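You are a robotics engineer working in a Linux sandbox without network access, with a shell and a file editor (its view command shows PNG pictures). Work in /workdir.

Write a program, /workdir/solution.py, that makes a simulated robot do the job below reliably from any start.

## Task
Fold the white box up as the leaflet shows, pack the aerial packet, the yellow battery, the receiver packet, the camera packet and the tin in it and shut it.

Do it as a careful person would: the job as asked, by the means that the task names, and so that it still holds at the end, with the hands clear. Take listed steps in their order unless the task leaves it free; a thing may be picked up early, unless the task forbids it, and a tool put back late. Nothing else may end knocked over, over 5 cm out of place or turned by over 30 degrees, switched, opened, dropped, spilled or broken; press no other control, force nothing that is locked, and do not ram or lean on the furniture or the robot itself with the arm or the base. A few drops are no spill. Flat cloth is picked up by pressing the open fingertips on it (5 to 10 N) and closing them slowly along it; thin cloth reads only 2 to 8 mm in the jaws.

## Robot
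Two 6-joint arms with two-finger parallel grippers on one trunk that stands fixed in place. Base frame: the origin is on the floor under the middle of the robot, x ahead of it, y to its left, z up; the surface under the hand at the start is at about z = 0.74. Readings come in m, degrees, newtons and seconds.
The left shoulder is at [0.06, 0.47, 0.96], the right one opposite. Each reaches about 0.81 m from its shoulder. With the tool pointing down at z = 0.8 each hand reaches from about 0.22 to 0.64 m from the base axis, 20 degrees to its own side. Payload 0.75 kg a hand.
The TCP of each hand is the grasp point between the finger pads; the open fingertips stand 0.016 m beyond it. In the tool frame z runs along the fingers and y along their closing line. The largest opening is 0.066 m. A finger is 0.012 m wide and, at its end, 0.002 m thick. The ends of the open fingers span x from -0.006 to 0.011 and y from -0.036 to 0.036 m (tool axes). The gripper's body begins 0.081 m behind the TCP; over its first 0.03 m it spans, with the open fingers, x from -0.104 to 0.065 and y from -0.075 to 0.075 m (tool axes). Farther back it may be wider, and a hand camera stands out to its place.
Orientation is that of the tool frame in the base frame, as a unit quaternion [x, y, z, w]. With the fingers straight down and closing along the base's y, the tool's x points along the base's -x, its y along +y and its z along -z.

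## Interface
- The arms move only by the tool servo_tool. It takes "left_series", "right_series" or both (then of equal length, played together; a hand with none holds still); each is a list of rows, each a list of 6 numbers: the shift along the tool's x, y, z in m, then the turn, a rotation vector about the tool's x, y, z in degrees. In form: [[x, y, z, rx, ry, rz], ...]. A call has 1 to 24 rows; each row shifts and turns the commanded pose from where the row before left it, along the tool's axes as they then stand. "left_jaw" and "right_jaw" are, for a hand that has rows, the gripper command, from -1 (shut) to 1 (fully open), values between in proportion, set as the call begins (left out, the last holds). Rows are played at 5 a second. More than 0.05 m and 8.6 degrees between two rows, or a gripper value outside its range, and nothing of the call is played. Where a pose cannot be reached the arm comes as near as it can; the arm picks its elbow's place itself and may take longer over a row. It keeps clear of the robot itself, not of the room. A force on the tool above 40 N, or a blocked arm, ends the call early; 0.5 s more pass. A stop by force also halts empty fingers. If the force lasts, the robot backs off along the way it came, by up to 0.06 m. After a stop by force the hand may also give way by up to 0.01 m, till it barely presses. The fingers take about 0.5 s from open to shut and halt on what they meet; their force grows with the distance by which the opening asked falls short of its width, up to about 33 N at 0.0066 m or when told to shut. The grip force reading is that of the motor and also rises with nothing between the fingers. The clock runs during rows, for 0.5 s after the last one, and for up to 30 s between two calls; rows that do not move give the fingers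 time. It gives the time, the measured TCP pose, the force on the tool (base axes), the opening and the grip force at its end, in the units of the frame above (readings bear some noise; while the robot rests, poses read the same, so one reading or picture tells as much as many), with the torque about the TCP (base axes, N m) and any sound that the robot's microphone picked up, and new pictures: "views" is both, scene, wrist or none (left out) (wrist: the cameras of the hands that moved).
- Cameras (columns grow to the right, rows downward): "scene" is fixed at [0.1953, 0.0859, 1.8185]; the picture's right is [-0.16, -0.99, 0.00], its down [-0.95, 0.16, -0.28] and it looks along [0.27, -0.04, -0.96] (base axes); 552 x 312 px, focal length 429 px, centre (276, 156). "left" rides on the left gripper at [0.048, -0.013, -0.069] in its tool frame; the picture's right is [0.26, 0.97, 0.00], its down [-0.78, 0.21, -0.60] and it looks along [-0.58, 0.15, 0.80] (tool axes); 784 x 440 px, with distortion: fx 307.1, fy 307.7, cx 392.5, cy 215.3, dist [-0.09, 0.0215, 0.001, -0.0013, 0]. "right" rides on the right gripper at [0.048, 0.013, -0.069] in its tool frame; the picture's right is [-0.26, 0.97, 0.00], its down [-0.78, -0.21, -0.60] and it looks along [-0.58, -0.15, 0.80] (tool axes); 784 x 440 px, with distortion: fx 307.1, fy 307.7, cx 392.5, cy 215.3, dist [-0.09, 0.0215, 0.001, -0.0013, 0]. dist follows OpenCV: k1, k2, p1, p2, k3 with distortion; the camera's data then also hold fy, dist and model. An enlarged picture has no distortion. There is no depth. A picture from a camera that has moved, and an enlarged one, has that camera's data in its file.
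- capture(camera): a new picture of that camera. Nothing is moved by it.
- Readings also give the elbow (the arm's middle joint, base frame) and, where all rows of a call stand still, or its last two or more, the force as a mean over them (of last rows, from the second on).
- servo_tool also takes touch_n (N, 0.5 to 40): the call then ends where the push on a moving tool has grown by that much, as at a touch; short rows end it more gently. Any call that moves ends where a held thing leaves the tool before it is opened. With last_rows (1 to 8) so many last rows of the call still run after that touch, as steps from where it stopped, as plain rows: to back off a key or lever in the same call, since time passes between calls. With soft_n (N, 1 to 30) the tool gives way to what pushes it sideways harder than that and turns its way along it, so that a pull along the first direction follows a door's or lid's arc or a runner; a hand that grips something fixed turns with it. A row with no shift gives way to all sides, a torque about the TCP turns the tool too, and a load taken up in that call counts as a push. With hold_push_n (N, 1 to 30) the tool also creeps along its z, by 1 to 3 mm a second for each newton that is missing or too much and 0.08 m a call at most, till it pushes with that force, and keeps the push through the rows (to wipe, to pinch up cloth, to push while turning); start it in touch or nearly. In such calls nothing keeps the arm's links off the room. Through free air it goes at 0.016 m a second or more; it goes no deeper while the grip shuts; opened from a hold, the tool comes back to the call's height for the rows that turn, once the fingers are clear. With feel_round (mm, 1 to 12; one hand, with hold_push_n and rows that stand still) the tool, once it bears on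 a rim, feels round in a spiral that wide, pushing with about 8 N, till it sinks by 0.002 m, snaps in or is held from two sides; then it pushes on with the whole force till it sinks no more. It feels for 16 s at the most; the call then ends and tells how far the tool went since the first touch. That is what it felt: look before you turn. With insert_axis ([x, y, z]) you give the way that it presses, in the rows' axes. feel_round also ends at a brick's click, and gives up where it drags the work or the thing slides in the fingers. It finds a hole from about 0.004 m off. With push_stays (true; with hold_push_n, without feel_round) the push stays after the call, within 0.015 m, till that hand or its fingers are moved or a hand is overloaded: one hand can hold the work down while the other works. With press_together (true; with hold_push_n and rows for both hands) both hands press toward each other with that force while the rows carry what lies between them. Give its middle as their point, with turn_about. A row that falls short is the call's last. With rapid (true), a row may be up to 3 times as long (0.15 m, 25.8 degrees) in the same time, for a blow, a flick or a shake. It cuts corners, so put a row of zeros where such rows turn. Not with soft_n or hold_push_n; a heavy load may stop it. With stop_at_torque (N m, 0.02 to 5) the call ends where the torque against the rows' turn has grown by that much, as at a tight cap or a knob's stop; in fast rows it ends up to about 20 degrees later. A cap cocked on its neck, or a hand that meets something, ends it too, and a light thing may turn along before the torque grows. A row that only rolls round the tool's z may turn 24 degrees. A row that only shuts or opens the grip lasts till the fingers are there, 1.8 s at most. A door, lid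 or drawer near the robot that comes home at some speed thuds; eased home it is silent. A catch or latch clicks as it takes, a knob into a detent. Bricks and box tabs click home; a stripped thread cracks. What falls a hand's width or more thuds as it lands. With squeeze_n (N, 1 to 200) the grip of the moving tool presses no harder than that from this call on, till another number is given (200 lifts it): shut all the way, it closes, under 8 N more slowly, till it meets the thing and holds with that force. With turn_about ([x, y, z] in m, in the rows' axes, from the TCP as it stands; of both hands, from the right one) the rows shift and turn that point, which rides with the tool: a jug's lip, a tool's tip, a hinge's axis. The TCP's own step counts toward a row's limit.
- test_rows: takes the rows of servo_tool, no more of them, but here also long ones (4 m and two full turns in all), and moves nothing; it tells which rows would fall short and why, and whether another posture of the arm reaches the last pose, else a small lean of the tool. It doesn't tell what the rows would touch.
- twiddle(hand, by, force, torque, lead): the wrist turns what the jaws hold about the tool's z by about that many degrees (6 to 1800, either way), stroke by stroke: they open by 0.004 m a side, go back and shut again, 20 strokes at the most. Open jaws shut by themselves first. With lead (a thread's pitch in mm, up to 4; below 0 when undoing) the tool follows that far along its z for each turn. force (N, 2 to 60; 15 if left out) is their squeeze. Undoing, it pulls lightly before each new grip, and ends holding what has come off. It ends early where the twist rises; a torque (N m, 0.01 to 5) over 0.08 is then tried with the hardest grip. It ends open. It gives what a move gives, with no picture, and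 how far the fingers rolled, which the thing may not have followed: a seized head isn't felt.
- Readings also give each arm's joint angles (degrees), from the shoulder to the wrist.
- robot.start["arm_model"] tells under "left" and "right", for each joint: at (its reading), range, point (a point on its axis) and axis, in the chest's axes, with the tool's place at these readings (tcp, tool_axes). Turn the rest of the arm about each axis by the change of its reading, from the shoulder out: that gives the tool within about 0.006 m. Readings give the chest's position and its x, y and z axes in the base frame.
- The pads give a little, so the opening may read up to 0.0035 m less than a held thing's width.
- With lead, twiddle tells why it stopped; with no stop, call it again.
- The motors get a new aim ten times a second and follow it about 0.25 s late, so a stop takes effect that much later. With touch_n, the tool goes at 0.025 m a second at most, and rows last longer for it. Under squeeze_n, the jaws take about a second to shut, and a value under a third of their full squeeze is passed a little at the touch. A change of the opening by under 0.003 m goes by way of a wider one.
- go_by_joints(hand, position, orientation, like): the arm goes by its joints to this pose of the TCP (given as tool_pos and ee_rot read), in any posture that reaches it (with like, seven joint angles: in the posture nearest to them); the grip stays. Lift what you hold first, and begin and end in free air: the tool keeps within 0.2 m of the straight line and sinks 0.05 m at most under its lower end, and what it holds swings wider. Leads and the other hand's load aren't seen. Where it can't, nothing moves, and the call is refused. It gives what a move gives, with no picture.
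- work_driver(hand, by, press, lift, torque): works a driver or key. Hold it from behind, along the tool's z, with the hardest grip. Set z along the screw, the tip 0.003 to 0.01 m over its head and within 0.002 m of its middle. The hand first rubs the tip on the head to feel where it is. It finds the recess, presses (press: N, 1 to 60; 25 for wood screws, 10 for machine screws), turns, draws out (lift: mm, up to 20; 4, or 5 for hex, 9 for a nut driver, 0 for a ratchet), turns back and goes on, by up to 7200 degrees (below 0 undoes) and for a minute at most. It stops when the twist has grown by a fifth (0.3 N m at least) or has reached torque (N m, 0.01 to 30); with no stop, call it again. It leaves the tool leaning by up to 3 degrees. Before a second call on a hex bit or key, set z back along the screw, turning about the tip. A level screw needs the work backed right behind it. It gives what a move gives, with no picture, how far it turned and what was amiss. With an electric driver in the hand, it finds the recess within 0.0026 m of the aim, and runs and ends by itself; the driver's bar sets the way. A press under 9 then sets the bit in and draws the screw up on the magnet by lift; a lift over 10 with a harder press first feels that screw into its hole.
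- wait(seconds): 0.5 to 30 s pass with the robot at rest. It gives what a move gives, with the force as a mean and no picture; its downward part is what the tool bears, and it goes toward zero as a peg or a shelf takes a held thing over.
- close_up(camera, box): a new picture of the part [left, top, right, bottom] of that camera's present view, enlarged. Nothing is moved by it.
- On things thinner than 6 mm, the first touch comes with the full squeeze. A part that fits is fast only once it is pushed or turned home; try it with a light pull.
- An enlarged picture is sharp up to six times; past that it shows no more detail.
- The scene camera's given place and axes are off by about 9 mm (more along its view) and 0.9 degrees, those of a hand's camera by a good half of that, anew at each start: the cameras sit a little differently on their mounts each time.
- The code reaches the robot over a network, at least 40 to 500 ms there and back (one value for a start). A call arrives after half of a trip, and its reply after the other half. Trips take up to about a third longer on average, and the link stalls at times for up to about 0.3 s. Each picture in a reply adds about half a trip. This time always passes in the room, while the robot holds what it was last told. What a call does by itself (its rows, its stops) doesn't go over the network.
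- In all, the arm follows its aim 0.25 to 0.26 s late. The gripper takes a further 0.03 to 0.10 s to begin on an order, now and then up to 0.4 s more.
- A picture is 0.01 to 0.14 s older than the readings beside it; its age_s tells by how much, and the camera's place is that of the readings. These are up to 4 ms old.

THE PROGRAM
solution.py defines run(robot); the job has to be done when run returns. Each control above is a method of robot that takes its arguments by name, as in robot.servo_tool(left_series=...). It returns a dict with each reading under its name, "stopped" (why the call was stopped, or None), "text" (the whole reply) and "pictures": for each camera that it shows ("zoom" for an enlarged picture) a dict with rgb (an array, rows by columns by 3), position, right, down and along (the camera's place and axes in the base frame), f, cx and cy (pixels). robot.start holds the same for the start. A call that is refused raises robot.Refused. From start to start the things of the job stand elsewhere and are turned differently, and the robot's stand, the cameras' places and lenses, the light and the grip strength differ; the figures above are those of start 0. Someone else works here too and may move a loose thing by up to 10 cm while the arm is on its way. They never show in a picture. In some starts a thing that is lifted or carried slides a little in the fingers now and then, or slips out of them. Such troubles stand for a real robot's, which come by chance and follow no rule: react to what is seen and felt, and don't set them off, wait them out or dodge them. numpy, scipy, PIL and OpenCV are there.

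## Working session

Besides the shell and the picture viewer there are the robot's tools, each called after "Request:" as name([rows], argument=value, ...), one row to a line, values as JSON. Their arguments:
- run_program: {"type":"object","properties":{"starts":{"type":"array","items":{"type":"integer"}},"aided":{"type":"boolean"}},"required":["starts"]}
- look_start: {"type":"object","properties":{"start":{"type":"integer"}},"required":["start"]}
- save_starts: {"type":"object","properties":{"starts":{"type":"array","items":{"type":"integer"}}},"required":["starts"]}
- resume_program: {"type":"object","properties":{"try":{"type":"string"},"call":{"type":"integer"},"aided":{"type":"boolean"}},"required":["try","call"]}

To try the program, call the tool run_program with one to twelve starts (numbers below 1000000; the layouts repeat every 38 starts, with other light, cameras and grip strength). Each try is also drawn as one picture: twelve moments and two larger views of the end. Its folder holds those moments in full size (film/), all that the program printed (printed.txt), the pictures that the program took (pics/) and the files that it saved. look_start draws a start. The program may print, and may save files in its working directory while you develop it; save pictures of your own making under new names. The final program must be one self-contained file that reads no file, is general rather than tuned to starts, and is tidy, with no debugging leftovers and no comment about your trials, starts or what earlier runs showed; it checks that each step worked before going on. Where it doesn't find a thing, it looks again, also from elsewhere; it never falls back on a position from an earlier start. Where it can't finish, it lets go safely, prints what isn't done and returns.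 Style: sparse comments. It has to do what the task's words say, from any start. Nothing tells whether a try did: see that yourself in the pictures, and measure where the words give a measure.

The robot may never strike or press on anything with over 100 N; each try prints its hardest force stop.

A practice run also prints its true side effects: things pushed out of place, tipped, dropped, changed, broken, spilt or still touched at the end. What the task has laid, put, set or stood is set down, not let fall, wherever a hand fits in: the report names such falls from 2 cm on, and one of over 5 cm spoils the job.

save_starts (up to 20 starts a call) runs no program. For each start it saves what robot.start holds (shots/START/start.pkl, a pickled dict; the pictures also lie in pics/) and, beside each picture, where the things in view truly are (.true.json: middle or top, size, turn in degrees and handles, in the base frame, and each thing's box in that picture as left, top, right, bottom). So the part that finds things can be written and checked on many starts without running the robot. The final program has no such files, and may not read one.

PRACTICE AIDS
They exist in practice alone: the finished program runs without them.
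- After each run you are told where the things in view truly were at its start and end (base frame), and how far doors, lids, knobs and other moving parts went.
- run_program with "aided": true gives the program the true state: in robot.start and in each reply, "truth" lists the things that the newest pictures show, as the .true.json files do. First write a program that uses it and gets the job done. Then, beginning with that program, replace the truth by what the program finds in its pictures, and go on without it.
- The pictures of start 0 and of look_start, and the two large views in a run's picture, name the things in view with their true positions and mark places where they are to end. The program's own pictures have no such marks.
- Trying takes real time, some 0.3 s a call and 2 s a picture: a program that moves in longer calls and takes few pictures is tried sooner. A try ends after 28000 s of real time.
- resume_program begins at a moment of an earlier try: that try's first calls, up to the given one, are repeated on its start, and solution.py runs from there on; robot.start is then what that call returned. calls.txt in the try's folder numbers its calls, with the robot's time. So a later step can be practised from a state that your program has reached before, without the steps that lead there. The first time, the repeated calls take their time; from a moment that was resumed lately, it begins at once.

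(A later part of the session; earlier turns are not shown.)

```bash
cd /workdir && cat hand.py main.py
```

```text
from eye import *

# ---------------------------------------------------------------- the hands at the box

def shovel(out, lean, tilt, along):
    """A tool that closes across an edge; it leans outward by lean and points along the edge by tilt."""
    return spin(np.cross(Z, out), lean) @ pointing(azimuth(along), tilt)


def within_reach(side, pose):
    q = inverse(side, pose)
    return q is not None and q[2] > 38 and (q > LIMITS[:, 0] + 4).all() and (q < LIMITS[:, 1] - 4).all()


class Bench:
    """Both hands at work. Places (mm), turns and forces are in the box frame unless called base."""

    def __init__(self, robot):
        self.rig = Rig(robot)
        self.world = World(self.rig)
        self.holder, self.held, self.down = None, None, 0
        self.leaflet = np.zeros((0, 2))

    def arm(self, end):
        """The arm at the lid's end (1) or at the front end (-1)."""
        return self.rig.arms['left' if end * self.world.mirror[1, 1] > 0 else 'right']

    def corner(self, R, facing, width):
        """In the tool frame: the shut fingertips, or the lowest corner of the pad that faces this way."""
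        if facing is None:
            return TIP
        side = -np.sign(R[:, 1] @ self.world.R @ facing)
        return TIP + [0.005 * np.clip(-10 * R[2, 0], -1, 1), side * width / 2000, 0]

    def pose(self, point, R, facing=None, width=OPEN, load=(0, 0, 0)):
        R = self.world.R @ R @ self.world.mirror
        return self.world.to_base(point) / 1000 - R @ self.corner(R, facing, width), R, self.world.R @ load

    def where(self, arm, facing=None):
        p, R = arm.pose
        return self.world.to_box(1000 * (p + R @ self.corner(R, facing, 1000 * arm.width)))

    def felt(self, arm):
        return arm.feel() @ self.world.R

    def move(self, paths, brace=None, **options):
        """A move, while the holding hand pushes sideways by brace. Card that leaves the jaws is no reason to stop."""
        paths = {a: path if isinstance(path, list) else [path] for a, path in paths.items()}
        for _ in range(4):
            if self.holder:
                load = self.world.R @ ((0, 0, 0) if brace is None else brace) - self.down * Z
                paths[self.holder] = [(*self.held, load)]
            stop = self.rig.move(paths, **options)
            if stop is None:
                return
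            if 'left the tool' not in stop:
                break
            paths = {a: path[int(np.argmin([gap(a.pose, p)[0] for p in path])):] for a, path in paths.items()}
        raise Trouble(stop)

    def press(self, paths, **options):
        self.move(paths, **{'step': 0.008, 'free': False, **options})

    def rise(self, arm, height=130):
        short = TABLE + height / 1000 - arm.goal[0][2]
        if short > 0.01:
            self.move({arm: (arm.goal[0] + short * Z, arm.goal[1])})

    def travel(self, arm, pose, width=None):
        self.rise(arm, 100)
        self.rig.travel(arm, pose)
        if width is not None and abs(1000 * arm.width - width) > 2:
            self.move({arm: pose}, jaws={arm: width}, rest=2)

    def park(self, *arms):
        for arm in arms:
            if arm is self.holder:
                self.let_go()
            if gap(arm.goal, REST[arm.side])[0] > 0.01:
                self.travel(arm, REST[arm.side])

    def hold(self, arm, point, R, force=22):
        """Holds the box down with shut fingertips."""
        if self.holder is arm and np.linalg.norm(self.where(arm)[:2] - point) < 9:
            return
        self.park(*(a for a in self.rig.arms.values() if a is not arm))
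        self.let_go()
        self.travel(arm, self.pose([*point, 120], R), 0)
        self.move({arm: [self.pose([*point, z], R) for z in (40, 11)]}, step=0.02)
        self.holder, self.held, self.down = arm, self.pose([*point, 5], R)[:2], 0.6 * force
        for _ in range(6):
            self.press({})
            missing = force - self.felt(arm)[2]
            if missing < 2:
                return
            self.down += 0.7 * missing
        raise Trouble('the card was not felt under the holding hand')

    def let_go(self):
        if self.holder:
            arm, self.holder = self.holder, None
            self.move({arm: [self.held, (self.held[0] + 0.1 * Z, self.held[1])]}, step=0.02)

    def retreat(self):
        """Takes both hands off whatever they touch, backward along the fingers and up."""
        self.holder = None
        self.rig.halt()
        for arm in self.rig.arms.values():
            p, R = arm.pose
            if p[2] < TABLE + 0.12:
                self.rig.move({arm: (p, R)}, jaws={arm: 1000 * arm.width + 10}, rest=2)
                back = p - 0.04 * R[:, 2]
                self.rig.move({arm: [(back, R), (np.r_[back[:2], max(back[2], TABLE + 0.14)], R)]}, step=0.015)

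    # ------------------------------------------------------------ looking

    def shoot(self, arm):
        self.rig.wait(0.6)
        view = View(self.rig.robot.capture(camera=arm.side)['pictures'][arm.side], arm)
        other = next(a for a in self.rig.arms.values() if a is not arm)
        view.balls = hull(other.side, other.pose, other.width)
        view.mask_fingers(self.world.mounts.get(arm.side) or given_mount(arm.side))
        return view

    def gaze(self, arm, target, distance, turn):
        """The pose from which a point (base frame) shows above the open fingers; turn(more) leans more to reach farther."""
        p, C = self.world.mounts.get(arm.side) or given_mount(arm.side)
        for more in range(0, 40, 4):
            R = turn(more)
            pose = (target - R @ (p + distance * C @ unit([0, -0.27, 1]))) / 1000, R
            if within_reach(arm.side, pose):
                return pose
        raise Trouble('no place to look from')

    def bearing(self, arm, point):
        return azimuth(point / 1000 - SHOULDER[arm.side])

    def wide_view(self, arm, target):
        inward = SIGN[arm.side] * X
        self.travel(arm, self.gaze(arm, np.r_[target, 1000 * TABLE], 430, lambda more: spin(inward, 4 + more) @ pointing(0, -14)), OPEN)
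        return self.shoot(arm)

    def top_view(self, end, target, distance=240, tilt=0):
        arm, toward = self.arm(end), azimuth(self.world.R @ Y * -end)
        self.travel(arm, self.gaze(arm, self.world.to_base(target), distance, lambda more: pointing(toward, tilt + more)), OPEN)
        return self.shoot(arm)

    def track(self, view, doubt=None, moved=(2, 0.7)):
        """Updates the box's place, and the doubted angles, from a picture; False if it does not fit."""
        self.world.loosen(*moved)
        fit = self.world.fit(view, doubt)
        if fit.good:
            self.world.accept(fit)
        return fit.good

    def look(self, arm, doubt=None):
        if not self.track(self.shoot(arm), doubt):
            raise Trouble('the box is not where it was')

    def find_box(self, arm, mirrors=None):
        """Searches the table for the box; returns the picture that showed it."""
        world = self.world
        self.park(*(a for a in self.rig.arms.values() if a is not arm))
        for x, y in ((400, 0), (340, 90), (460, 40)):
            view = self.wide_view(arm, (x, -y * SIGN[arm.side]))
            self.adjust_camera(view)
            fits, before = [], (world.state.copy(), world.cover.copy())
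            for mirror in mirrors or [world.mirror]:
                world.mirror = mirror
                place = world.search(view)
                world.state[12:] = place
                world.loosen(60, 20)
                fits.append((world.fit(view, guess=world.in_box(world.camera(view), place)), mirror, place))
                world.state, world.cover = before[0].copy(), before[1].copy()
            fit, world.mirror, place = max(fits, key=lambda c: c[0].count * c[0].share)
            if fit.good and fit.count > 50:
                world.state[12:] = place
                world.accept(fit)
                return view
        raise Trouble('the box was not found')

    def adjust_camera(self, view):
        """Learns the table's colour and, from the clearest picture of the fingers, how the camera sits."""
        world = self.world
        if view.side not in world.tints:
            world.tints[view.side], world.clearest[view.side] = view.table_colour(), 0
            world.mounts[view.side] = given_mount(view.side)
        clearness, mount = find_mount(view)
        if clearness > world.clearest[view.side]:
            world.clearest[view.side], world.mounts[view.side] = clearness, mount

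    def calibrate(self):
        """Finds the flat blank and the leaflet, and learns from them where the hands truly are."""
        world, arms = self.world, list(self.rig.arms.values())
        self.move({arm: arm.goal for arm in arms}, jaws=dict.fromkeys(arms, OPEN), rest=2)
        views = []
        for arm in arms[::-1]:
            views.append(self.find_box(arm, None if views else [np.diag([1.0, m, 1]) for m in (1, -1)]))
            end = 1 if arm is self.arm(1) else -1
            for across, height, tilt in ((0, 150, 8), (-45, 80, 20), (50, 70, 10)):
                point = np.array([across, 60 + 125 * end, height])
                point += max(0, 300 - world.to_base(point)[0]) * X
                self.travel(arm, self.pose(point, pointing(-90 * end, tilt)))
                view = self.shoot(arm)
                self.adjust_camera(view)
                self.track(view, moved=(0, 0))
            if world.clearest[arm.side] < 40:
                raise Trouble('the fingers do not show in their camera')
        self.leaflet = np.vstack([world.leaflet_foot(view) for view in views])
        return views

    def survey(self, end, target, *names):
        """Measures the angles of these creases from above."""
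        for distance in (240, 300):
            view = self.top_view(end, target, distance)
            self.world.loosen(3, 1)
            fit = self.world.scan(view, names)
            if fit.good:
                return self.world.accept(fit)
            self.find_box(self.arm(end))
        raise Trouble('the folds could not be made out')

    # ------------------------------------------------------------ sliding the box

    def home(self, x=398):
        return np.array([x, -67 * self.world.mirror[1, 1], 0])

    def room_behind(self, points, margin):
        """How far from the robot the box may lie before these points of it come near the leaflet."""
        points = np.asarray(points, float)[:, :2] @ self.world.mirror[:2, :2] + self.home(0)[:2]
        apart = self.leaflet[:, None] - points
        return apart[..., 0][abs(apart[..., 1]) < margin + 10].min(initial=1000) - margin

    def station(self, near, far, along=(0, 0)):
        """Has the box lie square and where the fingers can work from -near to far across it, at these places along it."""
        card = np.vstack([np.linspace(shape, np.roll(shape, 1, 0), 8).reshape(-1, 3) for shape in outlines(self.world.angles).values()])
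        work = [(far, y) for y in np.linspace(*along, 12)]
        most = min(558 - far, 420, self.room_behind(work, 28), self.room_behind(card, 5))
        least = min(238 + near, most - 14)
        goal = self.home(np.clip(398, least + 7, most - 7))
        for attempt in range(7):
            x, y, yaw = self.world.place
            slack = max(0, attempt - 3)
            if least - 2 * slack <= x <= most + 2 * slack and abs(y - goal[1]) < 11 + 2 * slack and abs(yaw) < 3 + slack:
                return
            self.slide(goal)
        raise Trouble('the box could not be slid into place')

    def slide(self, goal):
        """Drags the box by two fingertips, as far apart as its flat parts allow."""
        world, spots = self.world, {}
        self.let_go()
        for end, y, wide in ((1, *((302, 55) if world.angles['flap'] < 6 else (245, 45))),
                             (-1, *((-160, 65) if world.angles['front'] < 6 else (-15, 0)))):
            arm = self.arm(end)
            point = np.array([np.clip(385 - world.to_base([0, y, 0])[0], -wide, wide), y, 0])
            spots[arm] = point, pointing(self.bearing(arm, world.to_base(point)), 10) if wide else pointing(azimuth(world.R @ -Y), -20)

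        def poses(place, height, pushes):
            turn = rz(place[2]) @ world.mirror
            return {arm: ((np.r_[place[:2], 1000 * TABLE + height] + turn @ point) / 1000 - R @ TIP, R, -pushes[arm] * Z)
                    for arm, (point, R) in spots.items()}

        start, pushes = world.place.copy(), dict.fromkeys(spots, 0.0)
        for arm, pose in poses(start, 100, pushes).items():
            self.travel(arm, pose, 0)
        self.move(poses(start, 12, pushes), step=0.02)
        pushes = dict.fromkeys(spots, 5.0)
        steps = 2 + int(np.linalg.norm((goal - start) * [1, 1, 4]) / 18)
        for t in np.r_[0, np.linspace(0, 1, steps)]:
            self.press(poses(start + t * (goal - start), 4, pushes), step=0.006)
            for arm in spots:
                pushes[arm] += np.clip(0.5 * (9 - arm.feel()[2]), -5, 3)
        self.press(poses(goal, 4, pushes), step=0.006)
        self.move(poses(goal, 100, dict.fromkeys(spots, 0.0)), step=0.02)
        world.state[12:] = goal
        world.loosen(*(0.15 * np.array([np.linalg.norm((goal - start) * [1, 1, 3]), abs(goal - start)[2]]) + [4, 1]))
        self.park(self.arm(1))
        if not self.track(self.top_view(-1, [0, -60, 0], 280)):
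            self.find_box(self.arm(-1))
from pack import *

# ---------------------------------------------------------------- the job

class Job:
    def __init__(self, robot):
        self.bench = Bench(robot)
        self.packer = Packer(self.bench)
        self.angles = self.bench.world.angles

    def ensure(self, done, act, measure, tries=4):
        """Acts and measures till the result is there."""
        for attempt in range(tries):
            if done():
                return
            try:
                act(attempt)
            except Trouble as trouble:
                print('Trying again:', trouble)
                self.bench.retreat()
            measure()
        if not done():
            raise Trouble('it would not stay')

    def find(self):
        for view in self.bench.calibrate():
            self.packer.note(view)
        self.packer.search(set(SLOTS) - set(self.packer.things))

    def sides(self):
        for s, side in SIDES.items():
            name = side + ' side'
            self.ensure(lambda: self.angles[name] > 70, lambda _: fold_side(self.bench, s),
                        lambda: self.bench.survey(-1, [60 * s, -50, 30], name))

    def ears(self):
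        for end in (-1, 1):
            for s, side in SIDES.items():
                name = f'{side} {ENDS[end]} ear'
                self.ensure(lambda: self.angles[name] > 74, lambda attempt: fold_ear(self.bench, s, end, 16 - 3 * attempt),
                            lambda: self.bench.survey(end, [60 * s, 70 * end, 30], side + ' side', name))

    def front(self):
        for s, side in SIDES.items():
            name = side + ' side'
            self.ensure(lambda: self.angles[name] > 78, lambda _: fold_side(self.bench, s, 92, 2),
                        lambda: self.bench.survey(-1, [60 * s, -50, 30], name))
        self.ensure(lambda: self.angles['front'] > 84 and self.angles['rim'] + self.angles['inner'] > 168,
                    lambda _: Roll(self.bench).run(), lambda: self.bench.survey(-1, [0, -70, 30], 'front', 'rim', 'inner'))

    def wings(self):
        for s, side in SIDES.items():
            name = side + ' wing'
            self.ensure(lambda: self.angles[name] > 82, lambda attempt: fold_wing(self.bench, s, 150 + 3 * attempt),
                        lambda: self.bench.survey(1, [60 * s, 230, 20], name))

    def flap(self):
        self.ensure(lambda: self.angles['flap'] > 42, lambda _: fold_flap(self.bench), lambda: self.bench.survey(1, [0, 280, 20], 'flap'))

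    def lid(self):
        def act(_):
            lid = Lid(self.bench)
            if self.angles['back'] < 20:
                lid.lift()
            lid.shut()

        self.ensure(lambda: self.angles['back'] + self.angles['lid'] > 172, act,
                    lambda: self.bench.survey(-1, [0, -20, 50], 'back', 'lid'), 1)

    def steps(self):
        return [('find the blank and the things', self.find), ('make room for the folding', self.packer.clear),
                ('fold the sides up', self.sides), ('turn the ears in', self.ears), ('lock the front wall', self.front),
                ('fold the wings up', self.wings), ('fold the flap up', self.flap), ('pack the things', self.packer.pack),
                ('shut the lid', self.lid)]


def run(robot):
    job = Job(robot)
    steps = job.steps()
    try:
        while steps:
            steps[0][1]()
            steps.pop(0)
        print('The box is folded, packed and shut.')
    except (Trouble, robot.Refused) as trouble:
        print(f'Stopped ({trouble}). Not done:', ', '.join(what for what, _ in steps))
    job.bench.retreat()
    job.bench.park(*job.bench.rig.arms.values())
```

```bash
cd /workdir && cat fold.py
```

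```text
from hand import *

# ---------------------------------------------------------------- folding
# Creases spring back, so each one is bent well past its angle.

SIDES = {1: 'far', -1: 'near'}
ENDS = {1: 'back', -1: 'front'}


def ray(angle):
    return np.array([cos(angle), sin(angle)])


class Lever:
    """Turns a panel with the pad of an open hand on its edge. Places and forces are (outward, up) from the crease."""

    def __init__(self, bench, end, name, crease, length, along, tilt, lean=8):
        self.bench, self.arm, self.name, self.length = bench, bench.arm(end), name, length
        self.crease, self.out = np.array([*crease, 0.0]), PANELS[name][2]
        self.along, self.tilt, self.lean = along, tilt, lean
        self.pivot, self.aimed, self.turned, self.push = np.array([-1.5, 0.5]), 0, 0, 0

    def tip(self):
        tip = self.bench.where(self.arm, -self.out) - self.crease
        return np.array([tip @ self.out, tip[2]])

    def force(self):
        force = self.bench.felt(self.arm)
        return np.array([force @ self.out, force[2]])

    def pose(self, place, load=(0, 0), lean=None):
        R = shovel(self.out, lean or self.lean, self.tilt, self.along)
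        return self.bench.pose(self.crease + place[0] * self.out + place[1] * Z, R, -self.out, load=load[0] * self.out + load[1] * Z)

    def arc(self, angle, push, drive, radius=None, lean=None):
        return self.pose(self.pivot + (radius or self.length) * ray(angle), drive * ray(angle + 90) - push * ray(angle), lean)

    def go(self, path, brace=0, **options):
        self.bench.press({self.arm: path}, brace=brace * self.out, **{'step': 0.005, **options})

    def hover(self, outside, height):
        self.bench.travel(self.arm, self.pose((self.length + outside, 110)), OPEN)
        self.go(self.pose((self.length + outside, height)), step=0.03, free=True)

    def meet(self, angle=0, outside=0):
        """Sets the pad against the edge, as low as the table allows."""
        u, z = (self.length + 4) * ray(angle)
        self.go([self.pose((u + outside, z + 8)), self.pose((u, z + 6))], step=0.012, free=True)
        height = z + 4
        for _ in range(8):
            self.go(self.pose((u, height)))
            above = self.tip()[1] - z
            if above < 0.8 or above < 2.5 and self.force()[1] > 8:
                break
            height -= np.clip(above, 1, 2)
        self.pivot[1] = np.clip(above, -1, 1.5)
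        self.go(self.arc(angle, 8, -3), 4)
        self.aimed = angle + 1

    def pry(self, wanted, angle):
        """Lifts the edge by friction, pushing on it with the wanted force; False if it slipped."""
        self.push, self.turned = 8, 0
        for _ in range(20):
            self.go(self.arc(self.aimed, self.push, 1), min(0.5 * self.push, 8))
            arm = self.tip() - self.pivot
            radius = np.linalg.norm(arm)
            if radius < self.length - 7.5:
                return False
            self.turned, pushed = azimuth(arm), self.force() @ arm / radius
            if self.turned > angle:
                return True
            self.push += np.clip(0.6 * (wanted - pushed), -3, 4)
            self.aimed += 4 * (pushed > wanted - 3 or self.turned > 3)
        return False

    def leave(self):
        u, z = self.tip()
        self.go([self.pose((u + 3, z + 2)), self.pose((self.length + 8, z + 2)), self.pose((self.length + 6, z + 14))],
                step=0.01, free=True)

    def swing(self, top, deep, lay):
        """Carries the panel on to its top angle, while the pad slides onto its face."""
        def pose(angle):
            radius = self.length - deep * np.clip((angle - 40) / 35, 0, 1)
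            return self.arc(angle, self.push * np.clip((75 - angle) / 40, 0, 1), 1 + angle / 40, radius, lean(angle))

        def lean(angle):
            return np.interp(angle, [60, top], [self.lean, lay])

        self.go([pose(angle) for angle in np.linspace(self.aimed + 4, top, 18)], 4, step=0.008)
        return [self.pose((self.length - deep) * ray(angle) + [0, 3], lean=lean(angle)) for angle in np.arange(top - 15, 55, -15)]

    def fold(self, top, dwell=0, push=15, deep=12, lay=25):
        """A first pry gives the crease a slight set, so that the pad gets a better hold for the second."""
        angles = self.bench.world.angles
        self.hover(5, 30 + self.length * sin(min(angles[self.name], 60)))
        bent = angles[self.name] > 8
        for attempt in range(6):
            self.bench.look(self.arm, {self.name: 2})
            angle = angles[self.name]
            if angle > 40:
                self.aimed, self.push = angle - 30, 0
                break
            self.meet(max(0, angle - 8))
            if self.pry(10 if bent else push + attempt, max(20, angle + 5)) and bent:
                break
            bent |= self.turned > 13
            angles[self.name] = max(angle, 0.55 * (self.turned - 12))
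            self.leave()
        else:
            raise Trouble(f'the {self.name} did not lift')
        back = self.swing(top, deep, lay)
        if dwell:
            self.bench.rig.wait(dwell)
        angles[self.name] = max(min(angle, top), 0.6 * top - 3)
        self.go(back + [self.pose((0.6 * self.length, 75)), self.pose((30, 110))], step=0.012, free=True)


def hold_floor(bench, end, y, force=22):
    bench.hold(bench.arm(end), (0, y), pointing(-80 * end, 42), force)


def hold_lid(bench, point):
    bench.hold(bench.arm(-1), point, pointing(68, 42), 24)


def fold_side(bench, s, top=140, dwell=20):
    bench.station(*((0, 153) if s > 0 else (153, 0)), (-70, 0))
    hold_floor(bench, 1, 22, 24)
    Lever(bench, -1, SIDES[s] + ' side', (101.5 * s, -30), 48.2, Y, 35 if s > 0 else 12).fold(top, dwell)


def fold_ear(bench, s, end, gap):
    """One pad turns the ear in; then the other pinches it against the side, which the first one backs."""
    out, arm, name = s * X, bench.arm(end), f'{SIDES[s]} {ENDS[end]} ear'
    angles, tilt = bench.world.angles, 38 if s > 0 else 20

    def outer(x, y, z=14):
        return bench.pose([s * x, end * y, z], shovel(out, 6, tilt, -end * Y), -out)

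    def inner(x, y, z=16, width=OPEN):
        return bench.pose([s * x, end * y, z], shovel(out, 0, tilt, -end * Y), out, width)

    bench.station(*((0, 132) if s > 0 else (128, 0)), (40 * end, 170 * end))
    hold_floor(bench, -end, -55 * end, 18)
    if angles[name] < 50:
        bench.travel(arm, outer(122, 120, 100), OPEN)
        bench.move({arm: outer(122, 120, 70)})
        bench.look(arm)
        bench.move({arm: outer(122, 120)}, step=0.02)
        bench.press({arm: [outer(*p) for p in ((100, 122), (80, 115), (66, 98), (61, 82))]}, step=0.01)
        bench.move({arm: [outer(60, 95), outer(70, 125), outer(75, 150)]}, step=0.015)
        angles[name] = 55
    else:
        bench.travel(arm, inner(62, 145, 100), OPEN)
        bench.look(arm)
    bench.move({arm: inner(62, 145)}, step=0.02)
    bench.press({arm: [inner(62, 110), inner(60, 85)]}, step=0.01)
    bench.press({arm: [inner(60, 70, width=52), inner(60, 52, width=52)]}, jaws={arm: 52})
    for width, side in ((42, 103), (28, 102), (gap, 99), (28, 101), (42, 103)):
        bench.press({arm: inner(side - width, 50, width=width)}, jaws={arm: width}, step=0.004, rest=2)
    angles[name] = 88
    bench.move({arm: [inner(61, 75, width=42), inner(62, 98, width=42), inner(62, 105, 100, 42)]}, step=0.015)


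class Roll:
    """Rolls the front wall over its ears and pinches the tabs into their slots. Places are (inward, up) from its crease."""

    def __init__(self, bench):
        self.bench, self.arm, self.load = bench, bench.arm(-1), np.zeros(2)

    def pose(self, place, lean, width=2, load=(0, 0)):
        return self.bench.pose([0, place[0] - 81.7, place[1]], shovel(-Y, lean, 0, X), -Y, max(width, 2), [0, *load])

    def tip(self):
        return self.bench.where(self.arm, -Y)[1:] + [81.7, 0]

    def step(self, place, lean, width, brace):
        for _ in range(3):
            self.bench.press({self.arm: self.pose(place, lean, width, self.load)}, brace=-brace * Y, jaws={self.arm: width})
            miss = place - self.tip()
            self.load = np.clip(self.load + 0.6 * miss, -16, 16)
            if np.linalg.norm(miss) < 4 or np.linalg.norm(self.arm.force) > 28:
                return

    def pinch(self, height, lean, width):
        opening = 1000 * self.arm.width
        self.bench.press({self.arm: self.pose((opening - 1.5, height), lean, opening, (1, 0))},
                         jaws={self.arm: width}, step=0.004, turn=3, rest=3)

    def get_under(self):
        bench, arm, angles = self.bench, self.arm, self.bench.world.angles
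        if angles['front'] > 35:
            bench.travel(arm, self.pose((-70, 130), 30), OPEN)
            bench.look(arm)
            bench.move({arm: self.pose((-60, 70), 45)}, jaws={arm: 0})
            return
        lever = Lever(bench, -1, 'front', (0, -81.7), 101, X, 0)
        lever.hover(5, 30 + 100 * sin(angles['front']))
        for attempt in range(3):
            bench.look(arm, {'front': 2})
            if angles['front'] > 9:
                break
            lever.meet()
            lifted = lever.pry(12 + attempt, 35)
            angles['front'] = max(angles['front'], 0.5 * (lever.turned - 12))
            lever.leave()
            if lifted:
                break
        else:
            raise Trouble('the front wall did not lift')
        bench.move({arm: [self.pose((-125, 70), 30), self.pose((-125, 25), 45), self.pose((-110, 9), 45)]}, jaws={arm: 0}, step=0.02)
        bench.press({arm: [self.pose(78 * ray(180 - angle) + [0, 1.5], 45) for angle in (7, 20, 35, 50)]}, step=0.01)

    def run(self):
        bench, arm = self.bench, self.arm
        bench.station(0, 0)
        hold_floor(bench, 1, 45)
        self.get_under()
        bench.world.angles.update(front=60, rim=50, inner=10)
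        for angle in (65, 80, 95):
            self.step(76 * ray(180 - angle) + [0, 1.5], 45, 56, 3)
        for angle in range(45, 151, 15):
            hinge = np.array([0, 49.4]) + 6.9 * ray(90 - min(90, 0.8 * angle))
            leading = hinge + np.interp(angle, [45, 90, 135, 170], [26, 38, 39, 40]) * ray(90 - angle) + 1.5 * ray(180 - angle)
            backing = np.array([np.interp(angle, [45, 60], [-9, -2.5]), np.interp(angle, [45, 90, 135, 180], [34, 28, 20, 10])])
            self.step(leading, azimuth(leading - backing), min(OPEN, np.linalg.norm(leading - backing)), 5)
            if np.linalg.norm(arm.force) > 32:
                raise Trouble('the inner wall is stuck')
        clicks = bench.rig.clicks
        self.pinch(9, 0, 24)
        for height, lean in [(9, 0)] + [(9, -8), (9, 4)] * 4:
            self.pinch(height, lean, 0)
            if bench.rig.clicks > clicks + 1:
                bench.world.angles.update(front=90, rim=80, inner=100)
                break
        self.pinch(14, 0, 0)
        place = self.tip() + [8, 0]
        bench.press({arm: self.pose(place, 0, 28)}, jaws={arm: 28}, rest=3)
        bench.move({arm: self.pose(place + [0, 90], 0, 28)})


def fold_wing(bench, s, top=150, dwell=5):
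    bench.station(*((0, 141) if s > 0 else (141, 0)), (205, 290))
    hold_lid(bench, (0, 200))
    Lever(bench, 1, SIDES[s] + ' wing', (97.1 * s, 245), 40.3, -Y, 35 if s > 0 else 12).fold(top, dwell, deep=10)


def fold_flap(bench, top=100):
    """The flap keeps some spring: that is what holds the lid shut."""
    bench.station(0, 0)
    hold_lid(bench, (-8, 213))
    Lever(bench, 1, 'flap', (25, 282.6), 40.2, X, 5, 14).fold(top, push=18, deep=10, lay=20)


class Lid:
    """Raises and shuts the lid. Places are (y, z) in the middle plane of the box."""

    def __init__(self, bench):
        self.bench, self.rear, self.front = bench, bench.arm(1), bench.arm(-1)

    def behind(self, place, lean, width=0, load=(0, 0)):
        return self.bench.pose([0, *place], shovel(Y, lean, 0, X), -Y, width, [0, *load])

    def before(self, place, lean, width=0, load=(0, 0)):
        return self.bench.pose([0, *place], shovel(-Y, lean, 0, X), -Y, width, [0, *load])

    def free_spot(self):
        world = self.bench.world
        taken = np.vstack([world.to_box(thing.edges())[:, :2] for thing in world.things.values()])
        spots = np.array([(x, y) for x in range(-40, 41, 2) for y in range(-30, 1, 5)])
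        room = np.linalg.norm((spots[:, None] - taken) * [1, 0.7], axis=2).min(1)
        room[[any(thing.covers(world.to_base([*spot, 0])) for thing in world.things.values()) for spot in spots]] = 0
        return spots[(np.minimum(room, 20) - 0.03 * abs(spots - [0, -20]).sum(1)).argmax()]

    def lift(self):
        """The lid's crease is the weaker one, so the back wall needs a finger of its own, wedged under the lid's hinge."""
        bench, rear, angles = self.bench, self.rear, self.bench.world.angles
        bench.station(0, 0)
        bench.survey(-1, [0, 0, 20])
        bench.hold(self.front, self.free_spot(), pointing(-90, -20), 24)
        if angles['back'] + angles['lid'] < 20:
            lever = Lever(bench, 1, 'lid', (0, 129.6), 154.5, X, 0)
            lever.hover(36, 60 + 150 * sin(angles['lid']))
            bench.look(rear, {'lid': 1})
            lever.meet(max(0, angles['lid'] - 2), 30)
            if not lever.pry(10, 30):
                raise Trouble('the lid did not lift')
            lever.swing(70, 8, 15)
            angles['lid'] = 30
            lever.go([lever.pose(p, lean=12) for p in (146 * ray(55), 146 * ray(40), (165, 100), (175, 160))], step=0.02, free=True)
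        else:
            bench.travel(rear, self.behind((340, 170), 20))
        bench.move({rear: [self.behind((320, 120), 40), self.behind((290, 58), 62)]}, jaws={rear: 0}, step=0.02)
        bench.press({rear: [self.behind(*p) for p in (((245, 58), 62), ((215, 108), 65), ((168, 138), 65), ((140, 46), 62),
                                                      ((141, 30), 52), ((140, 6), 47), ((121, 7), 47))]}, step=0.015)
        for angle in (25, 45, 60):
            load = 4.5 * np.array([-sin(angle), 0.5 * cos(angle)])
            pose = self.behind(37 * ray(angle) + [81.6, 1.5], np.interp(angle, [10, 50], [47, 60]), load=load)
            bench.press({rear: pose}, brace=-0.6 * load[0] * Y)
        angles.update(back=27, lid=36)
        bench.move({rear: [self.behind((125, 18), 54), self.behind((150, 20), 54)]}, step=0.015)
        bench.park(self.front)

    def on_flap(self, lid, flap):
        hinge = np.array([80.6, 47.7]) + 153 * ray(90 + lid)
        return hinge + 26 * ray(90 + lid + flap) + 1.5 * ray(lid + flap)

    def shut(self):
        """The rear hand stands the back wall up and lays the lid over; a front fingertip tucks the flap in."""
        bench, rear, front = self.bench, self.rear, self.front
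        bench.travel(front, self.before((-125, 110), 50), 0)
        bench.look(front, {'back': 5, 'lid': 5})
        bench.move({front: [self.before((-105, 42), 50), self.before((-84, 42), 50)]}, step=0.02)
        bench.move({rear: [self.behind((175, 30), 60), self.behind((185, 22), 72, OPEN)]}, jaws={rear: OPEN}, step=0.02)
        for place, lean, push in (((135, 18), 72, 0), ((120, 20), 73, 2), ((108, 24), 75, 4), ((96, 28), 77, 6), ((83, 31), 78, 6),
                                  ((83, 33), 55, 6), ((83, 34), 35, 6), ((87, 35), 35, 0)):
            bench.press({rear: self.behind(place, lean, OPEN, (-push, -2 * (lean < 50))),
                         front: self.before((-84, 42), 50, load=(0.8 * push, 0))}, turn=4)
        bench.move({front: [self.before((-125, 44), 50), self.before((-120, 130), 63, 36), self.before(self.on_flap(56, 52), 63, 36)]},
                   jaws={front: 36}, step=0.02)
        for place, push, lean in ((self.on_flap(69, 52), 0, 35), (self.on_flap(69, 72), 3, 35), (self.on_flap(70, 88), 6, 34),
                                  (self.on_flap(71, 97), 8, 33), ((-66, 70), 11, 32), ((-66, 62), 11, 28), ((-66, 55), 11, 24)):
            bench.press({front: self.before(place, 63, 36, (push, -1 - 2 * (push > 10))),
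                         rear: self.behind((85, 35), lean, OPEN, (-0.7 * push, -2))}, step=0.004, turn=4)
        bench.press({front: self.before((-74, 57), 63, 36), rear: self.behind((87, 34), 23, OPEN, (0, -4))}, step=0.004)
        bench.move({front: [self.before((-95, 70), 60, 36), self.before((-100, 110), 40)]}, step=0.015)
        bench.press({front: [self.before((-55, 95), 40), self.before((-55, 56), 40, load=(0, -4)), self.before((-55, 51), 40, load=(0, -10))]},
                    jaws={front: 0})
        bench.world.angles.update(back=88, lid=92, flap=88)
        bench.move({rear: [self.behind((95, 45), 19, OPEN), self.behind((100, 110), 19, OPEN)]}, step=0.015)
        bench.move({front: [self.before((-55, 58), 40), self.before((-55, 120), 40)]}, step=0.01)
        bench.park(rear)
```

```bash
cd /workdir && cat pack.py
```

```text
from fold import *

# ---------------------------------------------------------------- the things

SLOTS = {'aerial packet': (-7, 0), 'yellow battery': (56, -25), 'receiver packet': (-56, -29), 'camera packet': (-56, 36),
         'tin': (56, 42)}


class Packer:
    """Finds, moves and packs the things. Places are in the base frame, in millimetres."""

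    def __init__(self, bench):
        self.bench, self.world, self.things = bench, bench.world, bench.world.things

    def note(self, view):
        seen = self.world.spot_things(view)
        self.things.update(seen)
        return seen

    def search(self, names):
        """Looks over the table, from more and more places, till these things have shown."""
        bench, missing = self.bench, set(names)
        for x, y in ((430, 330), (430, 130), (540, 250), (340, 420), (520, 430), (330, 200), (620, 100)):
            for arm in sorted(bench.rig.arms.values(), key=lambda a: sum(SIGN[a.side] * self.things[k].centre[1]
                                                                         for k in missing if k in self.things)):
                if missing:
                    bench.park(*(a for a in bench.rig.arms.values() if a is not arm))
                    missing -= set(self.note(bench.wide_view(arm, (x, -y * SIGN[arm.side]))))
        if missing:
            raise Trouble('not found: ' + ', '.join(missing))

    def close_look(self, arm, name, toward):
        bench, centre = self.bench, self.things[name].centre
        outward = np.cross(rz(bench.bearing(arm, centre)) @ X, Z)
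        bench.park(*(a for a in bench.rig.arms.values() if a is not arm))
        bench.travel(arm, bench.gaze(arm, centre, 200, lambda more: spin(outward, more) @ pointing(toward, 0)), OPEN)
        view = bench.shoot(arm)
        if abs(self.world.to_box(centre)[:2]).max() < 100 and self.world.angles['front'] > 45:
            bench.track(view)
        return name in self.note(view)

    def obstacles(self, name):
        points = [thing.edges() for other, thing in self.things.items() if other != name]
        card = np.vstack([np.linspace(shape, np.roll(shape, 1, 0), 20).reshape(-1, 3) for shape in outlines(self.world.angles).values()])
        points += [self.world.to_base(card[card[:, 2] > 20])]
        points += [np.c_[self.bench.leaflet[::4] + [0.3 * h, 0], np.full(len(self.bench.leaflet[::4]), 1000 * TABLE + h)]
                   for h in range(0, 260, 25)]
        return np.vstack(points)

    @staticmethod
    def grasp(centre, height, toward, tilt):
        R = pointing(toward, tilt)
        tip = centre + rz(toward) @ [8 * sin(tilt), 0, 6.5 - height / 2 + 5 * abs(sin(tilt))]
        return tip / 1000 - R @ TIP, R

    @staticmethod
    def cost(arm, pose, width, obstacles):
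        if not within_reach(arm.side, pose) or not within_reach(arm.side, (pose[0] + 0.07 * Z, pose[1])):
            return np.inf
        q, balls = inverse(arm.side, pose), 1000 * hull(arm.side, pose, width / 1000)
        room = (np.linalg.norm(balls[:, None, :3] - obstacles, axis=2) - balls[:, 3:]).min()
        stand = (np.hypot(np.maximum(balls[:, 0] - 175, 0), np.maximum(balls[:, 2] - 835, 0)) - balls[:, 3]).min()
        if room < -7 or stand < 12:
            return np.inf
        return 3 * max(0, 6 - room) + max(0, 48 - q[2]) + 0.06 * abs(q[5]) + 0.05 * abs(q[3])

    def plan(self, name, places):
        """The cheapest way to take a thing to one of the places(arm, turn), each a cost, a point and the tool's azimuth."""
        thing, obstacles, best = self.things[name], self.obstacles(name), (np.inf, None)
        turns = range(0, 360, 20) if thing.round else (0, 180) + (90, 270) * int(thing.size[0] < 56)
        for arm in self.bench.rig.arms.values():
            for turn in turns:
                width = thing.size[1 if turn % 180 == 0 else 0]
                for tilt in (0, 8, 16, 24, 32, -8):
                    take = self.grasp(thing.centre, thing.size[2], thing.yaw + turn, tilt)
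                    first, opening = min((self.cost(arm, take, w, obstacles) + 0.4 * (OPEN - w) + 0.3 * abs(tilt), w)
                                         for w in np.minimum(OPEN, width + np.array([40, 22, 12])))
                    for extra, point, toward in places(arm, 0 if thing.round else turn) if first < best[0] else ():
                        if first + extra < best[0]:
                            put = self.grasp(point + thing.size[2] / 2 * Z, thing.size[2], toward, tilt)
                            total = first + extra + self.cost(arm, put, width + 6, obstacles)
                            best = min(best, (total, (arm, turn, take, opening, width, put, point, toward)), key=lambda c: c[0])
        return best[1]

    def carry(self, arm, pose, height):
        poses = [forward(arm.side, q) for q in np.linspace(arm.q, inverse(arm.side, (pose[0] + height * Z, pose[1])), 10)]
        return self.bench.rig.move({arm: [(np.r_[p[:2], pose[0][2] + height], R) for p, R in poses[1:]]}, step=0.03)

    def lower(self, arm, pose):
        """Goes down to a pose, taking out the arm's error on the way; returns why it was stopped, or None."""
        for height in (0.026, 0.026, 0.006):
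            stop = self.bench.rig.move({arm: (pose[0] + height * Z, pose[1])}, step=0.015)
            if stop:
                return stop
        for _ in range(2):
            stop = self.bench.rig.move({arm: pose}, step=0.004)
            if stop or arm.pose[0][2] < pose[0][2] + 0.001 or arm.feel()[2] > 6:
                return stop

    def transfer(self, name, places):
        """Looks at a thing closely, takes it and sets it down at one of the places; False if there is no way to."""
        bench, rig = self.bench, self.bench.rig
        for _ in range(4):
            plan = self.plan(name, places)
            if plan is None:
                return False
            before = self.things[name]
            if not self.close_look(plan[0], name, before.yaw + plan[1]):
                self.search([name])
            elif np.linalg.norm(self.things[name].centre - before.centre) < 30:
                break
        plan = self.plan(name, places)
        if plan is None:
            return False
        arm, turn, take, opening, width, put, point, toward = plan
        thing, height = self.things[name], 0.064 if self.world.angles['front'] > 45 else 0.04
        bench.park(*(a for a in rig.arms.values() if a is not arm))
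        rig.travel(arm, (take[0] + 0.075 * Z, take[1]))
        bench.move({arm: arm.goal}, jaws={arm: opening}, rest=2)
        stop = self.lower(arm, take) or rig.move({arm: take}, jaws={arm: 0}, rest=4, free=False)
        if stop or abs(1000 * arm.width - width + 1) > 5:
            raise Trouble(f'the {name} was not gripped')
        stop = rig.move({arm: (take[0] + height * Z, take[1])}, step=0.02) or self.carry(arm, put, height)
        stop = stop or self.lower(arm, put)
        if stop and 1000 * arm.width > width - 8:
            put, point, toward = take, thing.centre - thing.size[2] / 2 * Z, thing.yaw + turn
            rig.move({arm: (np.r_[arm.goal[0][:2], put[0][2] + height], arm.goal[1])}, step=0.02)
            self.carry(arm, put, height)
            self.lower(arm, put)
        elif 1000 * arm.width < width - 8:
            point = np.r_[1000 * arm.pose[0][:2], 1000 * TABLE]
        self.things[name] = Thing(name, point + thing.size[2] / 2 * Z, toward - turn, thing.size)
        rig.move({arm: arm.goal}, jaws={arm: width + 7}, rest=3, free=False)
        bench.rise(arm, 110)
        if not self.close_look(arm, name, toward):
            self.search([name])
        return True

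    def work_area(self):
        """The cells of the table that the blank and the fingers at its edges will need."""
        world, home = self.world, self.bench.home
        back = home(min(398, self.bench.room_behind([(153, -70), (153, 0), (150, 135), (150, -135)], 35)))
        area = np.any([world.footprint(place, 15) for place in np.linspace(world.place, back, 8)], axis=0)
        area |= world.footprint(back, 48) | world.footprint(home(402), 48)
        across, along = np.moveaxis((GRID[..., :2] - home()[:2]) @ world.mirror[:2, :2], -1, 0)
        return area | (abs(across + 15) < 70) & (along > -290) & (along < 365)

    def in_area(self, area, points):
        i, j = np.round((points[:, :2] - GRID[0, 0, :2]) / CELL).astype(int).T
        return area[np.clip(i, 0, area.shape[0] - 1), np.clip(j, 0, area.shape[1] - 1)].any()

    def table_places(self, name, area):
        """Free spots on either side where a thing may lie with its length toward the shoulder."""
        thing, spots = self.things[name], {}
        others = np.vstack([other.edges() for other in self.things.values() if other is not thing])
        for arm in self.bench.rig.arms.values():
            found = []
            for x, y in ((x, y) for x in range(320, 530, 20) for y in range(260, 490, 20)):
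                point = np.array([x, -y * SIGN[arm.side], 1000 * TABLE])
                for yaw in self.bench.bearing(arm, point) + np.array([0, -35, 35]):
                    edges = Thing(name, point, yaw, thing.size).edges()
                    room = np.linalg.norm(edges[:, None, :2] - others[:, :2], axis=2).min()
                    if room > 14 and edges[:, 0].min() > 280 and edges[:, 0].max() < 565 and abs(edges[:, 1]).max() < 505 \
                            and not self.in_area(area, edges):
                        found.append((max(0, 45 - room) + 0.03 * np.linalg.norm(point - thing.centre) + 0.05 * max(0, y - 420), point, yaw))
            spots[arm] = sorted(found, key=lambda c: c[0])[:12]
        return lambda arm, turn: [(cost, point, yaw + turn + flip) for cost, point, yaw in spots[arm] for flip in (0, 180)]

    def slot(self, name):
        x, y = SLOTS[name]
        return np.array([x if name == 'aerial packet' else x * self.world.mirror[1, 1], y, CARD])

    def slot_places(self, name):
        return lambda arm, turn: [(0, self.world.to_base(self.slot(name)), self.world.place[2] + toward)
                                  for toward in (90, -90) if turn % 180 == 0]

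    def inside(self, name):
        x, y, _ = self.world.to_box(self.things[name].corners()).T
        return abs(x).max() < 89 and y.min() > -67 and y.max() < 74

    def packed(self, name):
        thing = self.things[name]
        askew = 0 if thing.round else abs(wrap(2 * (thing.yaw - self.world.place[2] - 90))) / 2
        return self.inside(name) and np.linalg.norm((self.world.to_box(thing.centre) - self.slot(name))[:2]) < 10 and askew < 12

    def attempt(self, action):
        try:
            action()
        except Trouble as trouble:
            print('Trying again:', trouble)
            self.bench.retreat()

    def clear(self):
        """Lays aside the things that are in the way of the folding."""
        area = self.work_area()
        for _ in range(12):
            names = [name for name, thing in self.things.items() if self.in_area(area, thing.edges())]
            if not names:
                return
            self.attempt(lambda: any(self.transfer(name, self.table_places(name, self.work_area_with_margin(area))) for name in names))
        raise Trouble('no room could be made for the folding')

    @staticmethod
    def work_area_with_margin(area):
        return cv2.dilate(area.astype(np.uint8), np.ones((5, 5), np.uint8)) > 0

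    def pack_one(self, name):
        if not self.transfer(name, self.slot_places(name)):
            if not self.transfer(name, self.table_places(name, self.world.footprint(self.world.place, 45))):
                raise Trouble(f'the {name} cannot be reached')

    def pack(self):
        self.bench.park(*self.bench.rig.arms.values())
        self.bench.station(0, 0)
        tries = dict.fromkeys(SLOTS, 0)
        for _ in range(20):
            names = [name for name in SLOTS if not (self.packed(name) or tries[name] > 2 and self.inside(name))]
            if not names:
                self.bench.park(self.bench.arm(1))
                view = self.bench.top_view(-1, [0, 0, 20], 280)
                self.bench.track(view)
                self.search(set(SLOTS) - set(self.note(view)))
                if all(map(self.inside, SLOTS)):
                    return
                continue
            name = min(names, key=lambda k: (tries[k] > 4, not self.inside(k)))
            tries[name] += 1
            self.attempt(lambda: self.pack_one(name))
        raise Trouble('not all things could be packed')
```

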